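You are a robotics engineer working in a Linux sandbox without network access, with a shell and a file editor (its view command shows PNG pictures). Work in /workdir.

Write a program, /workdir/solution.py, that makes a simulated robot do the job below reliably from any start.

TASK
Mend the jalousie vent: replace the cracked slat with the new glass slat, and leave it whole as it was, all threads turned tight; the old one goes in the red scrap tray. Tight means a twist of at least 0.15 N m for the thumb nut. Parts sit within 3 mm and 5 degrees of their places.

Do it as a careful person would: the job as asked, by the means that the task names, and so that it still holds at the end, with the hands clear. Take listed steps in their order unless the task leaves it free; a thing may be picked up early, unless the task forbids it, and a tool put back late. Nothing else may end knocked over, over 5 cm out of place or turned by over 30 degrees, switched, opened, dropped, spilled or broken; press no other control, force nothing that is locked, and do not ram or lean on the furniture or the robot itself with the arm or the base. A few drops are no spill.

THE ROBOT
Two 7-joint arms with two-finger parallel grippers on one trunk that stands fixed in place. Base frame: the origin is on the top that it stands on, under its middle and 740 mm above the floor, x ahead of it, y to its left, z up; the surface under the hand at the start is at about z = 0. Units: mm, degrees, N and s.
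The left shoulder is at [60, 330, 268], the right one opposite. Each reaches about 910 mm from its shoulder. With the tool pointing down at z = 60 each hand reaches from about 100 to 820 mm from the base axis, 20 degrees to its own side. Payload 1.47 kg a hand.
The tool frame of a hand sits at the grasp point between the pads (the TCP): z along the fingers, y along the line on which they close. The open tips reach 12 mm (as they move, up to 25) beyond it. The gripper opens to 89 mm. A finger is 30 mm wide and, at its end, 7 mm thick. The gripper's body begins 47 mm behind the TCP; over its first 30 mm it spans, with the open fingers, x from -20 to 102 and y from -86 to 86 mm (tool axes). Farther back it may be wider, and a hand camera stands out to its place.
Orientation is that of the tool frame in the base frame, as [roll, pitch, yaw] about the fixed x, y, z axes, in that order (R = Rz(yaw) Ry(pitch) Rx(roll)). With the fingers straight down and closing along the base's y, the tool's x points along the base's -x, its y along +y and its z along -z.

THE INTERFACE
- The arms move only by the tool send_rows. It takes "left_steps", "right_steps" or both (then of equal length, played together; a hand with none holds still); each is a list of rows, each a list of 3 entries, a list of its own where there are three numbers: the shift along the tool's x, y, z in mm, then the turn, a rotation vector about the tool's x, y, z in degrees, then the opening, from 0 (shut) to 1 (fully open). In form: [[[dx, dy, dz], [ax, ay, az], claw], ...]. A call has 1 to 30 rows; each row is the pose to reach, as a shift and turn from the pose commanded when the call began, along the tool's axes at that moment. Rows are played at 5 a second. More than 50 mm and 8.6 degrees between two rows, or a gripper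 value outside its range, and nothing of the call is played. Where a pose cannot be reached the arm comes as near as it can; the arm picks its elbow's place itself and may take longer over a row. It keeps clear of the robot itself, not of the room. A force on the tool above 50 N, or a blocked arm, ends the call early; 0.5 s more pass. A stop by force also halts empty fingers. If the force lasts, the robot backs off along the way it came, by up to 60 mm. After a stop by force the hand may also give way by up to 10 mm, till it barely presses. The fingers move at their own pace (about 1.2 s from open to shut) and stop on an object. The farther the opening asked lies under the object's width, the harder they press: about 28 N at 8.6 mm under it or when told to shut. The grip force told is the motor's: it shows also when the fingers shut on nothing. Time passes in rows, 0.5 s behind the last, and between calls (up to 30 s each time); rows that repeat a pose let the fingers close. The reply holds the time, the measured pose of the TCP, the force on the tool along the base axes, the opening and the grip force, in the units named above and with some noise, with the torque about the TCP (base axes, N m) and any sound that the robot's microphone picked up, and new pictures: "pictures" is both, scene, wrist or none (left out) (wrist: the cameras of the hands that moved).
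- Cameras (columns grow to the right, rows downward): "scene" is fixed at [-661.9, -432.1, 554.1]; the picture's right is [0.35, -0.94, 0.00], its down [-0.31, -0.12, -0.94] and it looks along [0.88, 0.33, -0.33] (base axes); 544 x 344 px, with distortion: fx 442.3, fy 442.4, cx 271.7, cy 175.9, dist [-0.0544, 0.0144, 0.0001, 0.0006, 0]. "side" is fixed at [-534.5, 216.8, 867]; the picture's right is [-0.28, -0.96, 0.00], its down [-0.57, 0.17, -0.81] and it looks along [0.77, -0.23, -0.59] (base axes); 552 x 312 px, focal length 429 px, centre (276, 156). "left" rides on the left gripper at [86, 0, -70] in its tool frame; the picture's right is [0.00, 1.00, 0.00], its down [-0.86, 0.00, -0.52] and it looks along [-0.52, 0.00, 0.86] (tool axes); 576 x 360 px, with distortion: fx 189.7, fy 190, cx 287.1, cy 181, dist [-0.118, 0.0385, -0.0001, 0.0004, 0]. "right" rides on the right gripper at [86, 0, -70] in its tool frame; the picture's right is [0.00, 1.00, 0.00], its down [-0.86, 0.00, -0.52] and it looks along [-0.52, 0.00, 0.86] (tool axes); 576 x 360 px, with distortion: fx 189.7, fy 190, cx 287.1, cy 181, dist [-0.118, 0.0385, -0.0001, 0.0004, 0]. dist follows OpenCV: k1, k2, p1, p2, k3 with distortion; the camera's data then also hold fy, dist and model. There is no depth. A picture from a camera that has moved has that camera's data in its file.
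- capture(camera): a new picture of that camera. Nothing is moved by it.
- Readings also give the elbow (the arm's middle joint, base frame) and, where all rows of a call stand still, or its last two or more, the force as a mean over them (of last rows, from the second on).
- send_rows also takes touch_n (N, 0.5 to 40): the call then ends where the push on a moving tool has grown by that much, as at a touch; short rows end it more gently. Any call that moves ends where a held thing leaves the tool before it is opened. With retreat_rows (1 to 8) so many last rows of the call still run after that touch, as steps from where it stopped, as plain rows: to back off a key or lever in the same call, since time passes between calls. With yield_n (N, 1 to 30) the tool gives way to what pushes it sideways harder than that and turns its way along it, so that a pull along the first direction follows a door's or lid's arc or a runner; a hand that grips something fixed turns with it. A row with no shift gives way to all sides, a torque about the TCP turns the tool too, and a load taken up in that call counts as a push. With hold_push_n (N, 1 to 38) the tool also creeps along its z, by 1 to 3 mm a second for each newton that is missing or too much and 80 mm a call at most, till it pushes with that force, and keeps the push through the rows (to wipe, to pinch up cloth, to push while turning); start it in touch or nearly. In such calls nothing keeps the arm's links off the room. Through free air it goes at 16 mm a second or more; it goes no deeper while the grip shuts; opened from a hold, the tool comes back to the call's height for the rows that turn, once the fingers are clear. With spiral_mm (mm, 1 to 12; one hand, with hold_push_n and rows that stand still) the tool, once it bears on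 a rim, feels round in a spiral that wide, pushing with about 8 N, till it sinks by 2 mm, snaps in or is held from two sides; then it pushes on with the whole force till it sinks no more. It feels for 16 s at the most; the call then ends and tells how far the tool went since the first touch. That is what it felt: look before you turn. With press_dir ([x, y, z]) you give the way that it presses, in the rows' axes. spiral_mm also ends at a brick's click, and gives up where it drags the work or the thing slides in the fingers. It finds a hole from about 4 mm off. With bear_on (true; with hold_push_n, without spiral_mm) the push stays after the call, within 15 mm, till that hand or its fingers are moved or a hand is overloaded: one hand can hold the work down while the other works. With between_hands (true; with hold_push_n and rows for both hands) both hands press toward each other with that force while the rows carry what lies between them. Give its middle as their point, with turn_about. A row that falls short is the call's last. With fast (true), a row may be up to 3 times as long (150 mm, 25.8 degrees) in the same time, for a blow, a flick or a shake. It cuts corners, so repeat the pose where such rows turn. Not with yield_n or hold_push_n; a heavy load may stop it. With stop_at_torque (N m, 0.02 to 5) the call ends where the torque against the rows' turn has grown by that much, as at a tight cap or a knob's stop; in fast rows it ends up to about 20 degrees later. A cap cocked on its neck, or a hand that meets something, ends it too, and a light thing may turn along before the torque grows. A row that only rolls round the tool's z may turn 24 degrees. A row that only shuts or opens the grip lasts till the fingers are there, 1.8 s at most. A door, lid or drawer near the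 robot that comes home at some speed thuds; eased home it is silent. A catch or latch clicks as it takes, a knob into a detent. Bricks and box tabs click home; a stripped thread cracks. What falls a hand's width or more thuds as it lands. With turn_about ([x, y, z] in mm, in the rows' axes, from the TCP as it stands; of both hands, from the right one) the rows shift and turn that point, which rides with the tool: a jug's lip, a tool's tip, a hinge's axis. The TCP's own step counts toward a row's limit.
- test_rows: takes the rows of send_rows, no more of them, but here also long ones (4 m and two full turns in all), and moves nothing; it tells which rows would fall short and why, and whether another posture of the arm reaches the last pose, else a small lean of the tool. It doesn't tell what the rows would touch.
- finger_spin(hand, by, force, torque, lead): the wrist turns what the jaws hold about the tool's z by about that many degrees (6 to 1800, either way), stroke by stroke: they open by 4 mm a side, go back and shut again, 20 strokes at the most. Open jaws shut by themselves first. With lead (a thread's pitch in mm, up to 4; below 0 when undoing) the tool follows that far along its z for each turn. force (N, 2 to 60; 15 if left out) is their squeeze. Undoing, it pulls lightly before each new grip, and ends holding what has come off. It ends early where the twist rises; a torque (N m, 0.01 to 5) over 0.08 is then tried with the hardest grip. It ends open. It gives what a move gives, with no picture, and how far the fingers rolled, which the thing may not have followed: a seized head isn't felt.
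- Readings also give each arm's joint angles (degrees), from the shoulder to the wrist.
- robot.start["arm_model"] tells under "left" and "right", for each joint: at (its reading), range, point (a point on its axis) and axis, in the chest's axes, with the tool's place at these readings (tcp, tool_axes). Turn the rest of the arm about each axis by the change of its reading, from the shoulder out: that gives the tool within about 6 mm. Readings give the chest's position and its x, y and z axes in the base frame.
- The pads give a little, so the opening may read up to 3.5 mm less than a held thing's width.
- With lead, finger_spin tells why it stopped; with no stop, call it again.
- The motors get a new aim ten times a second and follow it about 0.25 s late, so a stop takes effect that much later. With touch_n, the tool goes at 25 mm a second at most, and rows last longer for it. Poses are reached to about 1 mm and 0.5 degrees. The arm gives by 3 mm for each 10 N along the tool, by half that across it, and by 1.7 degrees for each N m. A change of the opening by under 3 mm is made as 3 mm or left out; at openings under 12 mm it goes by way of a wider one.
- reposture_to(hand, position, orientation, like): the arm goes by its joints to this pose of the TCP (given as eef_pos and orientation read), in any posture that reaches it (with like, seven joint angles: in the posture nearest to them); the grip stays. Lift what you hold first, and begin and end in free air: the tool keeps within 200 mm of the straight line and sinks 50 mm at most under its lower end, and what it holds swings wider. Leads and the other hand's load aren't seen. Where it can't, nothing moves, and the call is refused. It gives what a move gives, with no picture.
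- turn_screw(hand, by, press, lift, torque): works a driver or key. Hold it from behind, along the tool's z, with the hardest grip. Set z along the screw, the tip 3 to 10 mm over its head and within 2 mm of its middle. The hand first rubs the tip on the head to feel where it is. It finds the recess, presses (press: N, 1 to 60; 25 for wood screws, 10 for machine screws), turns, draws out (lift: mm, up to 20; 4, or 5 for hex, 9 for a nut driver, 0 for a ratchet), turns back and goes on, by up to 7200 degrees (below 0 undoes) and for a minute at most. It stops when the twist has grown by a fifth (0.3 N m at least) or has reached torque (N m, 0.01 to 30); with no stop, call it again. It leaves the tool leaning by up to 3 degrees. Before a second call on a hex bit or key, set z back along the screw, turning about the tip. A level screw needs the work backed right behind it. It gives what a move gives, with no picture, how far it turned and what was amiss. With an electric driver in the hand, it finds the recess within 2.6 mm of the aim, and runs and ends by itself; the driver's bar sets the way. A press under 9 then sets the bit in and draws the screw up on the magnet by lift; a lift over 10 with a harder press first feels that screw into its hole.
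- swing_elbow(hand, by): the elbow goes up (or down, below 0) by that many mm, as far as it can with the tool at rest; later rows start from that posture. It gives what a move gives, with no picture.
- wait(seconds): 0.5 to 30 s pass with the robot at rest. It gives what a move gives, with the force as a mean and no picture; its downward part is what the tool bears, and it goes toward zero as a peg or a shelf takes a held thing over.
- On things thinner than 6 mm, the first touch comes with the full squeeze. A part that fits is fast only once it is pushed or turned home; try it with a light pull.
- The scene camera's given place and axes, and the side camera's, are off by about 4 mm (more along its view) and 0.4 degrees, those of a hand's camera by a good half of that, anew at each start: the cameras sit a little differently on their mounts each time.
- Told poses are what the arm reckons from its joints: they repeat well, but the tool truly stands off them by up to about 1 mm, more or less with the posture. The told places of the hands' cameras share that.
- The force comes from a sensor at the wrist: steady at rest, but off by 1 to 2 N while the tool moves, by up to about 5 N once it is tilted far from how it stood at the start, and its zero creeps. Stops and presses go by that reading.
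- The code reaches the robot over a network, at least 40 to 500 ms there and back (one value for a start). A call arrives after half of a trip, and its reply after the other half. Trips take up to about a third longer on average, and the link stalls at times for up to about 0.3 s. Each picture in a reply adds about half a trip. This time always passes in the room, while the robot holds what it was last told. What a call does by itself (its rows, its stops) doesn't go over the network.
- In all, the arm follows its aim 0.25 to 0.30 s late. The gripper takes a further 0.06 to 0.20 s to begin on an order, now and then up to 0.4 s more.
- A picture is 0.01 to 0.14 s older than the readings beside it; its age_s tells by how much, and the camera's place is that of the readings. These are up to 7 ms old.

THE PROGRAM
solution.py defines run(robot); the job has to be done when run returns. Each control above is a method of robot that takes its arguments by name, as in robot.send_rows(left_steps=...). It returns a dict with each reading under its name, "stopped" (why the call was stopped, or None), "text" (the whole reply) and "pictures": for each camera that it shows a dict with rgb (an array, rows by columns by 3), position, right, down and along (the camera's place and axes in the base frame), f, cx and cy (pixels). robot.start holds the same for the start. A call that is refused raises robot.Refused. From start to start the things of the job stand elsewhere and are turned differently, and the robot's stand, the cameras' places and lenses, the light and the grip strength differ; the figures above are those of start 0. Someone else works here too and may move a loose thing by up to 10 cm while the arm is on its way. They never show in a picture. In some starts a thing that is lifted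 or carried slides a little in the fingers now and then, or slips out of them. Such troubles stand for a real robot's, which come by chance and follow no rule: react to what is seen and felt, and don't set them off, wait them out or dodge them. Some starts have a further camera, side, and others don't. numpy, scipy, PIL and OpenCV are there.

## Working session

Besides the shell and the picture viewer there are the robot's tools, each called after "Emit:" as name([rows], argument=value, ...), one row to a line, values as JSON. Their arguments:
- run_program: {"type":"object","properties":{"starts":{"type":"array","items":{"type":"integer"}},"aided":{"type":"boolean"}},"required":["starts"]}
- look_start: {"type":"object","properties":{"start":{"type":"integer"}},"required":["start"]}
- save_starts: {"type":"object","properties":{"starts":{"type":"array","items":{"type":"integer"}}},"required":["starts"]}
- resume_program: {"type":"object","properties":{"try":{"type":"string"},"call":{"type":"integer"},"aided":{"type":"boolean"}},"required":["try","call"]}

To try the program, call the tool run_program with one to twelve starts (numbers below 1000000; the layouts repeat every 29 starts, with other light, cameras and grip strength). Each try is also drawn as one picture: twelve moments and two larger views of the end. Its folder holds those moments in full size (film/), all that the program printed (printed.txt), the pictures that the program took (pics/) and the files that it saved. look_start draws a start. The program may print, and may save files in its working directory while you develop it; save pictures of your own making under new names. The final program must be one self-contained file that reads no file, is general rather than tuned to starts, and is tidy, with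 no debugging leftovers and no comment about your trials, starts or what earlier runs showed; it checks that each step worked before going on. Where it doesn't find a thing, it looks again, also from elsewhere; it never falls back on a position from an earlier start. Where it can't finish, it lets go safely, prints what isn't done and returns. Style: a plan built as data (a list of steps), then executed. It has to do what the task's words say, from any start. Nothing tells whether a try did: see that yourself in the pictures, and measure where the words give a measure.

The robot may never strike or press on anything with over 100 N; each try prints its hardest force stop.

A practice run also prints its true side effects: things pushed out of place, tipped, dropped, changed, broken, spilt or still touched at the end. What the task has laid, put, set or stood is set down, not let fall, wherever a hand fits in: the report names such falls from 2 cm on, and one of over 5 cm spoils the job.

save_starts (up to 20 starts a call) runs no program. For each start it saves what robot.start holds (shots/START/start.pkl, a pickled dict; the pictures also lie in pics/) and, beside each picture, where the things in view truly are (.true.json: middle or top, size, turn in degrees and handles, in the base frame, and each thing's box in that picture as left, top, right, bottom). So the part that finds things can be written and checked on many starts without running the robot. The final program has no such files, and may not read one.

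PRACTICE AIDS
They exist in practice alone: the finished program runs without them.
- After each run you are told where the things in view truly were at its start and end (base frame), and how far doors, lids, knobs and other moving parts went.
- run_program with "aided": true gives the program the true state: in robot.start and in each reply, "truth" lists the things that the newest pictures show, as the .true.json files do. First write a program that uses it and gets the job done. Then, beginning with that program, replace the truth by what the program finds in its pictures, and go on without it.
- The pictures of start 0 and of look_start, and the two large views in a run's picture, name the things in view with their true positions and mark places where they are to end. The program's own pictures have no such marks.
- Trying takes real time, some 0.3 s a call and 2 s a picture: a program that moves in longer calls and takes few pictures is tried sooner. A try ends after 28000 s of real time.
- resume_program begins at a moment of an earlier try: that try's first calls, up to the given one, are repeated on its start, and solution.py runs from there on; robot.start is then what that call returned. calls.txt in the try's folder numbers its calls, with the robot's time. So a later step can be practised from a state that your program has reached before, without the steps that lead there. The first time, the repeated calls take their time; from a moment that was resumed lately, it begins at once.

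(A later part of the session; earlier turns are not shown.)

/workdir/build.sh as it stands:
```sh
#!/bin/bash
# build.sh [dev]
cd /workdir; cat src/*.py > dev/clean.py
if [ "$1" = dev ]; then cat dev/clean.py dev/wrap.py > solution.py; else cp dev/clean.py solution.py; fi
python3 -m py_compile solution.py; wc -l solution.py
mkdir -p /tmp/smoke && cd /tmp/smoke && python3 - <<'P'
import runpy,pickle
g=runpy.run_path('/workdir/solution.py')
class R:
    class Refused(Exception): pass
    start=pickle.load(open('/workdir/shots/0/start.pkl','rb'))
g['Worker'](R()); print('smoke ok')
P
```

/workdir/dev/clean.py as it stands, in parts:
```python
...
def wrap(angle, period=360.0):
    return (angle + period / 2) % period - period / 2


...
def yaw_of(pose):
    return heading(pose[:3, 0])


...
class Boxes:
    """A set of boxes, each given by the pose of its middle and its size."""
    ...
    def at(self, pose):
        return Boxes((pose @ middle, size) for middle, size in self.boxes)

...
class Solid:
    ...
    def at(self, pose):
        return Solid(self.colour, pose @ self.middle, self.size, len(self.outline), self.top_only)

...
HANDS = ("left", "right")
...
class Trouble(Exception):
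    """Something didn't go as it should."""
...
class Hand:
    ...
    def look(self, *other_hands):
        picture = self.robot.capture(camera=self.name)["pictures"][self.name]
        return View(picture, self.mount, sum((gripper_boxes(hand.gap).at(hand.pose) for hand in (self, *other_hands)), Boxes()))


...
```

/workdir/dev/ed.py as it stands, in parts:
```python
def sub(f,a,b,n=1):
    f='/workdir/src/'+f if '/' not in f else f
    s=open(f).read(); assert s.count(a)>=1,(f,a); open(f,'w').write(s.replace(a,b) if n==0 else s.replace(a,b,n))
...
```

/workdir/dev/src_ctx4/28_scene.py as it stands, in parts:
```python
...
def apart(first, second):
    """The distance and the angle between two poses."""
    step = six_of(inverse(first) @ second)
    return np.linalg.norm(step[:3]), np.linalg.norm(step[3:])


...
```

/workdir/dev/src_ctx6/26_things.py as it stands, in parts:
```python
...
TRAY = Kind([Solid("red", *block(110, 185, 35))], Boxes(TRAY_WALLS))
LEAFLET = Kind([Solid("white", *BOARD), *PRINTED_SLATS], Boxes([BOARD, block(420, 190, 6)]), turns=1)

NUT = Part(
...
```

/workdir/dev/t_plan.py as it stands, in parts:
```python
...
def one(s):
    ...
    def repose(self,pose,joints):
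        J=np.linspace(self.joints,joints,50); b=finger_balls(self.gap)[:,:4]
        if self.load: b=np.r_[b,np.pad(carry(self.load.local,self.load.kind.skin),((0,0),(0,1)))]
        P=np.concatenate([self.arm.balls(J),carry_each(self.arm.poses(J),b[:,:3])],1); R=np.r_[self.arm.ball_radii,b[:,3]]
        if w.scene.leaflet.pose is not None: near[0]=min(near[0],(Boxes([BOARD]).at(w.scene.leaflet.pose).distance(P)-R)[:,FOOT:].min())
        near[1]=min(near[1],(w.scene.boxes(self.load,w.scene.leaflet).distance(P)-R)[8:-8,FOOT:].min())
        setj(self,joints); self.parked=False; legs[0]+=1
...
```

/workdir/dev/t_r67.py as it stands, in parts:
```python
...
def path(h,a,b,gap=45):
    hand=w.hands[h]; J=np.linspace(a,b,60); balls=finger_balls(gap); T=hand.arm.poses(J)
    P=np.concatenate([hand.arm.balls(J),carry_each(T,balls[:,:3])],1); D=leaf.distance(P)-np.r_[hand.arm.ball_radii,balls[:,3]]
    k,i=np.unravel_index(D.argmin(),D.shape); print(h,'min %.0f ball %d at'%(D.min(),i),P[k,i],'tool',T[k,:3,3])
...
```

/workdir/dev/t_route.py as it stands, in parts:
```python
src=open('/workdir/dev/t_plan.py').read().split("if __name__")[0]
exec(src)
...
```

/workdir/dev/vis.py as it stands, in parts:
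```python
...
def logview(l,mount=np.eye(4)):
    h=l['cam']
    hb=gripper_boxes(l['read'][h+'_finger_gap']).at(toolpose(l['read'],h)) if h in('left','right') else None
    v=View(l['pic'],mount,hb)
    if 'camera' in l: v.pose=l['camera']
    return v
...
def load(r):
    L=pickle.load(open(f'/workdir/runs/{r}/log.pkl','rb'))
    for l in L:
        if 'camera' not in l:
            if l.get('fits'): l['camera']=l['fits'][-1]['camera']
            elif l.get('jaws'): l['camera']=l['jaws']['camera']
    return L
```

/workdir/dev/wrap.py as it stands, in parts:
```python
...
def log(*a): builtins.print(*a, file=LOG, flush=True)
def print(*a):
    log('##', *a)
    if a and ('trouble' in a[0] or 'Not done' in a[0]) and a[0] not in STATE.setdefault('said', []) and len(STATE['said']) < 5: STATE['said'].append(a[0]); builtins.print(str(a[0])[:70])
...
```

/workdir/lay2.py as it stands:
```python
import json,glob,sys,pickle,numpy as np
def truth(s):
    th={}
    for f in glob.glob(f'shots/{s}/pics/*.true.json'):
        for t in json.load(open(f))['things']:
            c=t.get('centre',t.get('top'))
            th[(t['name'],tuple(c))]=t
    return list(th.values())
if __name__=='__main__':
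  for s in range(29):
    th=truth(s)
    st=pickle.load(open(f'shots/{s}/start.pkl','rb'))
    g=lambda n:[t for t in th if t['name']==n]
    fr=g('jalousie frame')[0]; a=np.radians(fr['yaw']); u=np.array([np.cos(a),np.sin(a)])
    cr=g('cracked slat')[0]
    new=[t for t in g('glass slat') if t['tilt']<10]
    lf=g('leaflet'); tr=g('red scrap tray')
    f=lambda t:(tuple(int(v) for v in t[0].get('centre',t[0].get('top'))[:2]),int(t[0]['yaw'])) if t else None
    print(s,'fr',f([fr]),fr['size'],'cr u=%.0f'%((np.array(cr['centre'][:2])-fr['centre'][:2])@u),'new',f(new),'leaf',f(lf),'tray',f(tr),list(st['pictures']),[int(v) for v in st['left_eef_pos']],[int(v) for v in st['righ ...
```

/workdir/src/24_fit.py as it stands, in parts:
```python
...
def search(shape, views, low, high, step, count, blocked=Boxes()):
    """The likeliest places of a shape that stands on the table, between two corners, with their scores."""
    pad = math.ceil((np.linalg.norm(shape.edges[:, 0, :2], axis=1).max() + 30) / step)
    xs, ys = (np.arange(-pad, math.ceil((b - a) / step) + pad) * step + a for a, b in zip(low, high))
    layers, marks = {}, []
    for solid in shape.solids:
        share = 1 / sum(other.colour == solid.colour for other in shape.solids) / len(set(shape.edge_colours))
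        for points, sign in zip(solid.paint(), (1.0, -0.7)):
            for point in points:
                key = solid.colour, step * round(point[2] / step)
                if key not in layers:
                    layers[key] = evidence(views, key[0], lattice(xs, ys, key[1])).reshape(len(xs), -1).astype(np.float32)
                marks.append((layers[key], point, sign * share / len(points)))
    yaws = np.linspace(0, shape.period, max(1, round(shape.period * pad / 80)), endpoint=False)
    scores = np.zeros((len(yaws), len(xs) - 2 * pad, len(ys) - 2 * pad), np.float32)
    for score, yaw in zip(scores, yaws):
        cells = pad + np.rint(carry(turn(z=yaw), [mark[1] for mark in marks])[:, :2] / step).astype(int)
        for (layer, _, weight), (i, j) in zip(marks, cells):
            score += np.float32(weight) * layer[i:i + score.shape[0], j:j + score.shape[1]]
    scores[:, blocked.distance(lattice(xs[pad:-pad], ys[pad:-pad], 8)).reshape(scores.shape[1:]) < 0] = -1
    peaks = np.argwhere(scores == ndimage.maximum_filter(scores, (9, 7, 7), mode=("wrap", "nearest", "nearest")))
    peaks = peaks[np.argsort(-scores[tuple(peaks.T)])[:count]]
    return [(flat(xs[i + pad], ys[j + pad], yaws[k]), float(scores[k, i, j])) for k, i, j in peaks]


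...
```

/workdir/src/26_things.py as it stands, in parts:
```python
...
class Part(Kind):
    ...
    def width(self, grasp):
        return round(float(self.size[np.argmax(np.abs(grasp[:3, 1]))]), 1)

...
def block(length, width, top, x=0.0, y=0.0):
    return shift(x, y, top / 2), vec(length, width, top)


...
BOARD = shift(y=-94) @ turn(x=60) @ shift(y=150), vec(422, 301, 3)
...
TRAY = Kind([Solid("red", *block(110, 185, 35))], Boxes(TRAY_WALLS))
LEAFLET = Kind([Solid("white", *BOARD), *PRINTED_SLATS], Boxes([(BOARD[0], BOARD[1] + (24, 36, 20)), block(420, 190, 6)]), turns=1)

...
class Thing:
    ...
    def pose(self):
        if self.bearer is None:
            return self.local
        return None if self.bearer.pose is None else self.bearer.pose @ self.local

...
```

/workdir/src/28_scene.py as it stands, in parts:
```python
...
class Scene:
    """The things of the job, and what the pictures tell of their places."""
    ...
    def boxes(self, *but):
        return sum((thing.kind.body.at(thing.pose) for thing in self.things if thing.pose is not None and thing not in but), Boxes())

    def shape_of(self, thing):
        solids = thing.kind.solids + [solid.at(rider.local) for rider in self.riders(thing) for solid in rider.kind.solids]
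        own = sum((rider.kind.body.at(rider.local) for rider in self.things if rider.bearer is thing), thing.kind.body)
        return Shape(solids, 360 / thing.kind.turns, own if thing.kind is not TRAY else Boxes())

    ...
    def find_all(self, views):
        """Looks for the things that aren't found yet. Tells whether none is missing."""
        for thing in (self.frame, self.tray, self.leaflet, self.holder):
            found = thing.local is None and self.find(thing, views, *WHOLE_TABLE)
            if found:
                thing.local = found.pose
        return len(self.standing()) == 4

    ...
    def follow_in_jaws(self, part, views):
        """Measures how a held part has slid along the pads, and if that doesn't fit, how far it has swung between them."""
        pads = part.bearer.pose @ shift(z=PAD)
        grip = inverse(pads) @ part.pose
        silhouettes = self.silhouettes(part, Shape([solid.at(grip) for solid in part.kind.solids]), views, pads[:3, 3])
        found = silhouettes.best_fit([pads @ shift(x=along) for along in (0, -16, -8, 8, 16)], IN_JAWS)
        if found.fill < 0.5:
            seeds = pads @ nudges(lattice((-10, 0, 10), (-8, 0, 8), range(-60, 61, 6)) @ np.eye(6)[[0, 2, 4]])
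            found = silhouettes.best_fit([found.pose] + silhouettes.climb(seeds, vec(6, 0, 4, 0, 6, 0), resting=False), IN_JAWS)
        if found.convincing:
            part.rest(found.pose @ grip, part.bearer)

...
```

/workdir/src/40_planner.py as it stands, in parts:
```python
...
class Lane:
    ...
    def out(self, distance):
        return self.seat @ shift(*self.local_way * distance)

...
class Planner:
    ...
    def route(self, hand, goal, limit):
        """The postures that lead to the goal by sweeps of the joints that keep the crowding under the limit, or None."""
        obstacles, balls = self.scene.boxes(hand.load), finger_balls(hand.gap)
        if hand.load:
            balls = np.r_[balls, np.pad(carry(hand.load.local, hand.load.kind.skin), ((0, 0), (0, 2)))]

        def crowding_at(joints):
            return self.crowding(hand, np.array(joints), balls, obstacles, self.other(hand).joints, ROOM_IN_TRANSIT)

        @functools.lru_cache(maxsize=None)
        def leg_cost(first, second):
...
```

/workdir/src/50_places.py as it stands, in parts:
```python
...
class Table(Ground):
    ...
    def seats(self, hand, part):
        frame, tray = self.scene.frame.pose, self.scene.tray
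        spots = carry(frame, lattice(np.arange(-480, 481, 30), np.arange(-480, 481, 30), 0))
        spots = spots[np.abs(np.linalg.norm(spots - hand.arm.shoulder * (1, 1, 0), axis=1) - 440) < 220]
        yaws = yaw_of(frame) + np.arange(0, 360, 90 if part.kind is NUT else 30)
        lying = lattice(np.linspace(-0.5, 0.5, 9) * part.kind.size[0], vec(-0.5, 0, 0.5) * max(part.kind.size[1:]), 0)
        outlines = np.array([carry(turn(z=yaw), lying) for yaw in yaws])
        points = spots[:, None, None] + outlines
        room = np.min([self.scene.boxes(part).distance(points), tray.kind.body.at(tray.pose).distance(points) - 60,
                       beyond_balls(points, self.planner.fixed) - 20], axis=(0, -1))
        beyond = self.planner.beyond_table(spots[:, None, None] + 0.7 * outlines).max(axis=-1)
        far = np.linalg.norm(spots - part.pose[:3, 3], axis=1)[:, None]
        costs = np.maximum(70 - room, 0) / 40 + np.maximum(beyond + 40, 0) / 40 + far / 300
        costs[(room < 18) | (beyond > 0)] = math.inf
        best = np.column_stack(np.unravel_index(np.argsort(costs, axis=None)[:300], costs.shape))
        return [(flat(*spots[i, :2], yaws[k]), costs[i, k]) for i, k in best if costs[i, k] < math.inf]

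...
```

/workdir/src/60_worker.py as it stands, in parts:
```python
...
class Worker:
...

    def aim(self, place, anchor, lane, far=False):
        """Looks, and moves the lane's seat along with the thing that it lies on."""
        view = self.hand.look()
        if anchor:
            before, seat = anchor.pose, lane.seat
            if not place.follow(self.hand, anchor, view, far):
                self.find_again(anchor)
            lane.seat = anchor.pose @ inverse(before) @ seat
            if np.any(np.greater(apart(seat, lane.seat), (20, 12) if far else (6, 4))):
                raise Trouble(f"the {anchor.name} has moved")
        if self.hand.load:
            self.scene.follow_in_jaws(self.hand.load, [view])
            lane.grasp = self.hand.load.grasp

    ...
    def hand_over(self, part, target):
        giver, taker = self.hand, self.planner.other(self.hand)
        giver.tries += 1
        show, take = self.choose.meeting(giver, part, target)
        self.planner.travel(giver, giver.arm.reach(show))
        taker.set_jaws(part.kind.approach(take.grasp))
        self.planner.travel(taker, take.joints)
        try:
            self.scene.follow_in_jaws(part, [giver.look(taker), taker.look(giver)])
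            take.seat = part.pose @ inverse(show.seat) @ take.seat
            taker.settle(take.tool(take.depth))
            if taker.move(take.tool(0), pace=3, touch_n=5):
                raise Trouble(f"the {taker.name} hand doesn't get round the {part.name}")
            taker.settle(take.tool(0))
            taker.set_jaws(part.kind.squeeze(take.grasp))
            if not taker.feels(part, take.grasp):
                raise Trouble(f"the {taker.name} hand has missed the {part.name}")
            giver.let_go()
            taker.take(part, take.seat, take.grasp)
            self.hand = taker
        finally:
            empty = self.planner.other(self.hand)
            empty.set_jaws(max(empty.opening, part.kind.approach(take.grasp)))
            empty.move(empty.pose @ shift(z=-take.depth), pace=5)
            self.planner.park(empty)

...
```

View /workdir/view/m.png

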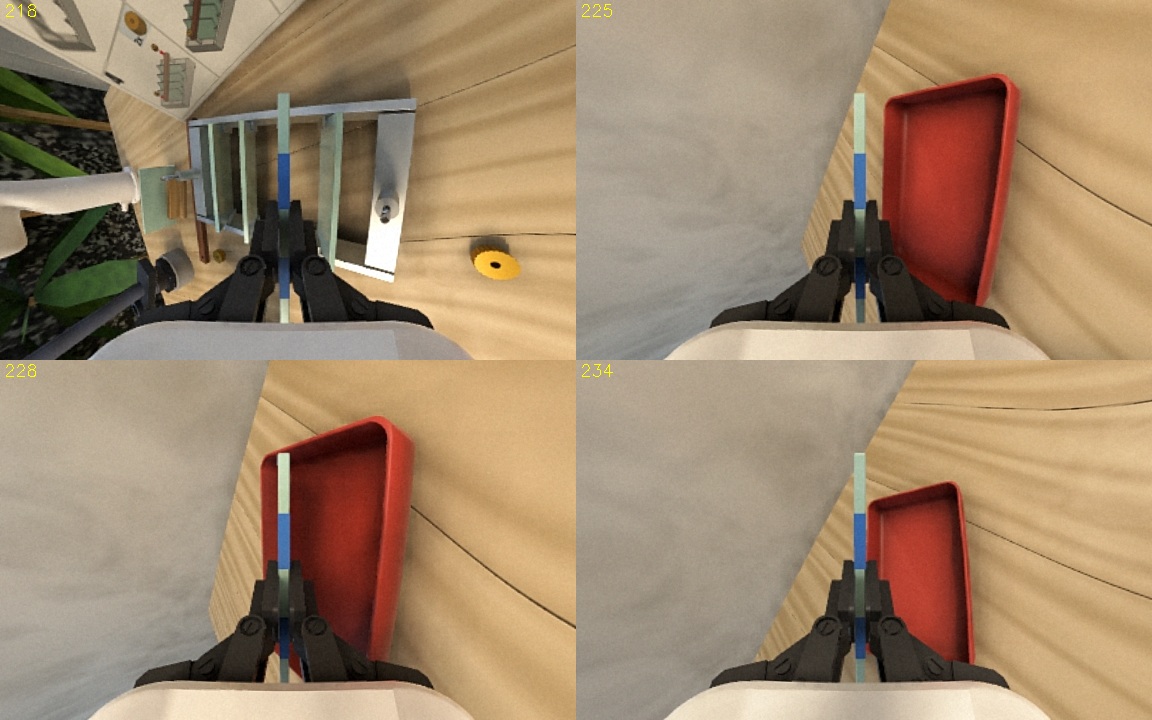

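```bash
cd /workdir && cut -c1-200 src/20_views.py; cat dev/t_two.py | head -30
```

```text
# ---------------------------------------------------------------- pictures

# The shades of each colour as log(red / green), log(blue / green) and log(green), told from those of the table's wood.
WOOD = vec(0.12, -0.25, 5.0)
COLOURS = {
    "yellow": [(0.08, -0.5, 0.2), (0.15, -0.9, -0.4), (-0.03, -0.27, 0.3)],
    "brown": [(0.17, 0.08, -0.6), (0.24, -0.1, -1), (0.06, 0.24, -0.2)],
    "red": [(0.54, 0.09, -0.8)],
    "glass": [(-0.26, 0.1, -0.2), (-0.18, 0.01, -0.3), (-0.27, 0.13, 0.3)],
    "white": [(-0.11, 0.22, 0.5), (-0.1, 0.17, 0.5)],
    "blue": [(-0.5, 0.6, -0.5)],
    "glare": [(-0.14, -0.02, 0.75)],
    "other": [(0.01, 0, 0.3), (0.08, -0.2, -0.6), (0, 0.04, 0.3), (-0.28, -0.3, -0.9), (-0.11, 0.15, -1.7), (-0.38, -0.05, -0.7), (0.02, -0.15, -0.7)]}
COLOUR_SCALE = vec(1.0, 1.0, 0.12)


def sample(image, pixels):
    """The image's values at these pixels, which lie along the last axis."""
    grid = pixels.reshape(len(pixels), -1, 2).astype(np.float32)
    values = cv2.remap(image, grid, None, cv2.INTER_LINEAR, borderMode=cv2.BORDER_REPLICATE)
    return values.reshape(pixels.shape[:-1] + image.shape[2:])


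class View:
    """One picture, its camera, and for each colour a map of how likely a pixel is of it."""

    def __init__(self, picture, mount=np.eye(4), hidden_by=None):
        self.rgb = picture["rgb"].astype(np.float32)
        self.told = np.eye(4)
        self.told[:3] = np.column_stack([picture[key] for key in ("right", "down", "along", "position")])
        self.pose = self.told @ mount
        self.focal = vec(picture["f"], picture.get("fy", picture["f"]))
        self.centre = vec(picture["cx"], picture["cy"])
        self.distortion = picture.get("dist", [0.0] * 5)
        self.hidden_by = hidden_by or Boxes()
        tone = np.log(cv2.GaussianBlur(self.rgb, (0, 0), 0.6) + 8)
        tone = np.stack([tone[..., 0] - tone[..., 1], tone[..., 2] - tone[..., 1], tone[..., 1]], axis=-1)
        some, wood = tone[::4, ::4].reshape(-1, 3), WOOD
        for reach in (0.1, 0.08, 0.06):
            near = some[np.linalg.norm((some - wood) * COLOUR_SCALE, axis=1) < reach]
            wood = np.median(near, axis=0) if len(near) > 100 else wood
        tone = ((tone - wood) * COLOUR_SCALE).reshape(-1, 3)
        misses = np.array([spatial.distance.cdist(np.multiply(shades, COLOUR_SCALE), tone, "sqeuclidean").min(axis=0)
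                           for shades in COLOURS.values()], np.float32).reshape(len(COLOURS), *self.rgb.shape[:2])
        odds = np.exp((misses.min(axis=0) - misses) / 0.005)
        self.maps = dict(zip(COLOURS, odds / odds.sum(axis=0)))
        self.maps["glass"] += self.maps["blue"] + self.maps["glare"]
        self.maps["yellow"] += 0.6 * self.maps["glare"]

    def project(self, points, pose=None):
        """The pixels of the points, and which of them lie in the picture."""
        local = carry(inverse(self.pose if pose is None else pose), points)
        ray = local[..., :2] / np.maximum(local[..., 2:], 1.0)
        x, y = ray[..., 0], ray[..., 1]
        k1, k2, p1, p2, k3 = self.distortion
        r2 = x * x + y * y
        skew = np.stack([2 * p1 * x * y + p2 * (r2 + 2 * x * x), p1 * (r2 + 2 * y * y) + 2 * p2 * x * y], axis=-1)
        pixels = (ray * (1 + r2 * (k1 + r2 * (k2 + r2 * k3)))[..., None] + skew) * self.focal + self.centre
        inside = np.all((pixels > 3) & (pixels < vec(*self.rgb.shape[1::-1]) - 4), axis=-1)
        return pixels, inside & (local[..., 2] > 10) & (r2 < 5)

    def rays(self):
        """The way that every other pixel looks, in the base frame."""
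        columns, rows = np.meshgrid(*(np.arange(0.5, length, 2) for length in self.rgb.shape[1::-1]))
        pixels = (np.stack([columns, rows], axis=-1) - self.centre) / self.focal
        ideal = cv2.undistortPoints(pixels.reshape(-1, 1, 2), np.eye(3), vec(*self.distortion)).reshape(pixels.shape)
        return unit(np.dstack([ideal, np.ones_like(rows)])) @ self.pose[:3, :3].T
# two-view in-jaws fit on logged pictures
import sys; sys.path.insert(0,'/workdir/dev')
from vis import *
from t_fits import rebuild, NAMES
ims=[]
for r in sorted(x for x in os.listdir('/workdir/runs') if x.startswith(sys.argv[1])):
    L=load(r)
    for a,b in zip(L,L[1:]):
        if not(a.get('jaws') and b.get('other')): continue
        j=a['jaws']; sc,h=rebuild(a['things'],j['tool']); part=sc[j['name']]; part.rest(j['before'],h)
        va,vb=logview(a),logview(b); vb.hidden_by=vb.hidden_by+va.hidden_by
        T=[t for t in (a['truth'] or [])+(b['truth'] or []) if t['name']==NAMES.get(part.name,part.name)]
        mid=lambda P:(P@SLAT.middle)[:3,3]
        if not T: continue
        t=min(T,key=lambda t:np.linalg.norm(t['centre']-mid(part.pose)))
        e=lambda P:((mid(P)-t['centre'])@P[:3,:3])
        pads=h.pose@shift(z=PAD); grip=inverse(pads)@part.pose; shape=Shape([s.at(grip) for s in SLAT.solids])
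        out=[]
        for views in ([va],[va,vb]):
            f=sc.silhouettes(part,shape,views,pads[:3,3]).best_fit([pads@shift(x=x) for x in (0,-16,-8,8,16)],vec(3,.2,3,.2,4,.2))
            out.append('%s r%.1f s%.2f n%d'%(np.round(e(f.pose@grip),1),six_of(inverse(pads)@f.pose)[4],f.support,f.agreeing))
        way=vb.pose[:3,3]-mid(part.pose)
        print(r[-2:],a['tag'],part.name[:3],np.round(e(part.pose),1),'|',' | '.join(out),'d%.0f face%.2f'%(np.linalg.norm(way),abs(unit(way)@part.pose[:3,1])))
        if part.name=='new slat': ims.append(draw(vb,[(shape,f.pose)],sc=1))
ims=ims[::max(1,len(ims)//4)][:4]
cv2.imwrite('/workdir/view/m.png',np.vstack([np.hstack(ims[:2]),np.hstack(ims[2:4])]))
```

```bash
cd /workdir && python3 - <<'E'
import sys; sys.path.insert(0,'dev')
from ed import *
sub('26_things.py',"Boxes([(BOARD[0], BOARD[1] + (24, 36, 20)), block(420, 190, 6)]), turns=1)","Boxes([BOARD, block(420, 190, 6)]), turns=1)\nLEAFLET_BERTH = Boxes([(BOARD[0], BOARD[1] + (24, 36, 20))])")
sub('28_scene.py','''    def shape_of(self, thing):''','''    def obstacles(self, *but):
        """What the arms keep clear of. The leaflet is tall and seen only from afar, so it is given a wider berth."""
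        return self.boxes(*but) + (Boxes() if self.leaflet.pose is None else LEAFLET_BERTH.at(self.leaflet.pose))

    def shape_of(self, thing):''')
sub('40_planner.py',"self.scene.boxes(hand.load)","self.scene.obstacles(hand.load)")
sub('50_places.py',"room = np.min([self.scene.boxes(part)","room = np.min([self.scene.obstacles(part)")
sub('60_worker.py',"self.scene.boxes(","self.scene.obstacles(",0)
sub('24_fit.py',"reshape(scores.shape[1:]) < 0] = -1","reshape(scores.shape[1:]) < 35] = -1")
sub('24_fit.py','"""The likeliest places of a shape that stands on the table, between two corners, with their scores."""','"""The likeliest places of a shape that stands on the table between two corners, beside what is blocked, with their scores."""')
sub('28_scene.py','''and if that doesn't fit, how far it has swung between them."""''','''and if that doesn't fit, how far it has swung between them.
        The hand's own camera sees a slat edge-on, and can't tell its swing."""''')
sub('28_scene.py',"if found.fill < 0.5:","if found.fill < 0.5 and (len(views) > 1 or part.kind.width(part.grasp) > 10):")
sub('60_worker.py','''    def aim(self, place, anchor, lane, far=False):''','''    def check_grip(self, part, *views):
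        """Measures the part in the jaws anew. If it has gone far, its way has to be planned anew."""
        before = part.pose
        self.scene.follow_in_jaws(part, views)
        if np.any(np.greater(apart(before, part.pose), (20, 8))):
            raise Trouble(f"the {part.name} has slid in the fingers")

    def aim(self, place, anchor, lane, far=False):''')
sub('60_worker.py',"self.scene.follow_in_jaws(self.hand.load, [view])","self.check_grip(self.hand.load, view)")
sub('60_worker.py',"self.scene.follow_in_jaws(part, [giver.look(taker), taker.look(giver)])","self.check_grip(part, giver.look(taker), taker.look(giver))")
sub('dev/t_plan.py',"w.scene.boxes(self.load,w.scene.leaflet)","w.scene.boxes(self.load,w.scene.leaflet)")
E
./build.sh && cat > dev/t_find.py <<'E'
# replay the survey on logged pictures, compare with the truth
import sys; sys.path.insert(0,'/workdir/dev')
from vis import *
def one(r):
    L=load(r); s=int(r.split('start')[1]); T={}
    for l in L[:14]:
        for t in l['truth'] or []:
            n='holder' if t['name']=='glass slat' and t['tilt']<10 else t['name']; T.setdefault(n,t)
    for t in truth(s%29):
        n='holder' if t['name']=='glass slat' and t['tilt']<10 else t['name']; T.setdefault(n,t)
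    room=sum(l['cam'] not in HANDS for l in L[:3]); sc=Scene(); V=[logview(l) for l in L[:room+4]]
    sc.find_all(V); out=[]
    for th,n in ((sc.frame,'jalousie frame'),(sc.tray,'red scrap tray'),(sc.leaflet,'leaflet'),(sc.holder,'holder')):
        t=T[n]; c=t.get('centre',t.get('top'))
        if th.pose is None: out.append(n[:4]+' NONE'); continue
        e=np.linalg.norm(th.pose[:2,3]-c[:2]); a=abs(wrap(yaw_of(th.pose)-t['yaw'],180/th.kind.turns))
        out.append('%.0f/%.0f%s'%(e,a,' BAD '+n if e>14 or a>8 else ''))
    return r+' '+' '.join(out)
if __name__=='__main__':
    from multiprocessing import Pool
    R=sorted(x for x in os.listdir('/workdir/runs') if x.startswith(tuple(sys.argv[1:])) and os.path.exists('/workdir/runs/%s/log.pkl'%x))
    for o in Pool(2).imap(one,R): print(o,flush=True)
E
time python3 dev/t_find.py 015 017 018 019 020 | paste - - | column -t -s$'\t'
```

```text
1967 solution.py
smoke okbash: column: command not found
multiprocessing.pool.RemoteTraceback: 
"""
Traceback (most recent call last):
  File "/workdir/dev/t_find.py", line 12, in one
    sc.find_all(V); out=[]
    ~~~~~~~~~~~^^^
  File "<string>", line 664, in find_all
  File "<string>", line 656, in find
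  File "<string>", line 390, in fit
ValueError: need at least one array to concatenate
"""

The above exception was the direct cause of the following exception:

Traceback (most recent call last):
  File "/workdir/dev/t_find.py", line 22, in <module>
    for o in Pool(2).imap(one,R): print(o,flush=True)
             ~~~~~~~~~~~~^^^^^^^
ValueError: need at least one array to concatenate

real	0m19.886s
user	0m37.646s
sys	0m0.656s
```

```bash
cd /workdir && sed -i "s/    L=load(r); s=/    L=load(r)\n    if len(L)<8: return r+' -'\n    s=/" dev/t_find.py && time python3 dev/t_find.py 015 017 018 019 020 | sed 's/_start/ /' | paste - - 
```

```text
015 30 4/0 6/1 5/1 4/3	015 32 1/0 2/0 2/0 2/1
015 33 3/1 0/1 10/0 6/1	015 37 2/0 1/0 1/0 6/1
015 38 3/0 3/0 1/0 4/0	015 40 1/1 5/0 4/0 3/3
015 42 3/1 4/0 1/1 4/1	015 45 4/0 13/1 5/1 5/2
015 48 -	015 50 2/0 1/1 4/1 1/1
015 55 3/0 3/0 2/1 3/2	017 58 2/0 1/1 12/0 3/0
017 59 2/0 3/0 2/0 2/4	017 62 4/1 58/2 BAD red scrap tray 7/0 5/3
017 66 1/0 3/0 2/0 3/0	017 69 5/1 4/0 0/0 4/0
017 77 1/0 2/1 1/0 4/1	017 79 2/0 0/0 0/1 8/0
017 84 4/0 3/0 3/0 9/0	018 60 4/0 2/0 4/0 5/0
018 61 4/0 5/0 1/0 6/1	018 63 2/0 1/1 2/0 7/4
018 65 4/0 5/0 4/0 3/0	018 67 3/0 3/0 2/0 2/0
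019 88 3/0 7/0 3/0 6/2	019 89 4/0 1/1 0/0 7/1
019 90 3/0 3/0 1/0 2/4	019 91 4/0 6/0 3/0 5/1
019 92 5/0 6/1 4/0 3/1	019 94 4/0 3/1 3/0 4/0
019 95 3/0 4/2 2/0 3/0	019 97 2/0 3/0 3/0 16/1 BAD holder
020 12 4/0 5/3 4/0 4/3	020 15 2/0 2/1 2/0 1/1
020 17 1/0 3/0 2/0 3/3	020 20 2/0 5/1 1/0 10/1
020 22 3/0 5/0 3/0 2/1	020 23 6/0 5/0 3/0 5/4
020 24 1/0 3/0 1/0 2/4	020 27 2/1 7/0 2/0 2/0
020 28 6/0 8/0 1/0 5/1	
real	1m38.881s
user	3m11.248s
sys	0m2.081s
```

```bash
cd /workdir; ./build.sh dev; ls shots/18/pics; python3 - <<'E'
import sys; sys.path.insert(0,'/workdir')
from lay2 import truth
for t in truth(18): print({k:v for k,v in t.items() if k in('name','centre','top','size','yaw','tilt')})
import cv2,glob,numpy as np
ims=[cv2.resize(cv2.imread(f),(720,450),interpolation=cv2.INTER_CUBIC) for f in sorted(glob.glob('/workdir/shots/18/pics/*.png'))]
while len(ims)<4: ims.append(ims[0]*0)
cv2.imwrite('/workdir/view/m.png',np.vstack([np.hstack(ims[:2]),np.hstack(ims[2:4])]))
E
```

```text
2078 solution.py
smoke ok
000_left.json
000_left.png
000_left.true.json
000_right.json
000_right.png
000_right.true.json
000_scene.json
000_scene.png
000_scene.true.json
000_side.json
000_side.png
000_side.true.json
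{'name': 'jalousie frame', 'centre': [374.0, -17.0, 53.0], 'size': [320.0, 180.0, 106.0], 'yaw': 5.0, 'tilt': 0}
{'name': 'glass slat', 'centre': [293.0, -23.0, 44.0], 'size': [6.0, 150.0, 75.0], 'yaw': 5.0, 'tilt': 31}
{'name': 'glass slat', 'centre': [348.0, -19.0, 44.0], 'size': [6.0, 150.0, 75.0], 'yaw': 5.0, 'tilt': 31}
{'name': 'glass slat', 'centre': [135.0, 11.0, 48.0], 'size': [6.0, 150.0, 75.0], 'yaw': -23.0, 'tilt': 0}
{'name': 'glass slat', 'centre': [458.0, -10.0, 44.0], 'size': [6.0, 150.0, 75.0], 'yaw': 5.0, 'tilt': 30}
{'name': 'keeper bar', 'centre': [374.0, -17.0, 87.0], 'size': [320.0, 22.0, 12.0], 'yaw': 5.0, 'tilt': 0}
{'name': 'thumb nut', 'centre': [229.0, -28.0, 100.0], 'size': [28.0, 28.0, 16.0], 'yaw': 5.0, 'tilt': 0}
{'name': 'cracked slat', 'centre': [403.0, -15.0, 44.0], 'size': [6.0, 150.0, 75.0], 'yaw': 5.0, 'tilt': 31}
{'name': 'red scrap tray', 'top': [784.0, 128.0, 4.0], 'size': [104.0, 180.0], 'yaw': -9.0}
{'name': 'leaflet', 'centre': [431.0, 112.0, 128.0], 'size': [420.0, 193.0, 265.0], 'yaw': -165.0, 'tilt': 75}
{'name': 'slat holder', 'centre': [135.0, 11.0, 17.0], 'size': [70.0, 100.0, 34.0], 'yaw': -23.0, 'tilt': 0}
{'name': 'scrap tray', 'centre': [784.0, 128.0, 18.0], 'size': [115.0, 190.0, 35.0], 'yaw': -9.0, 'tilt': 0}
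```

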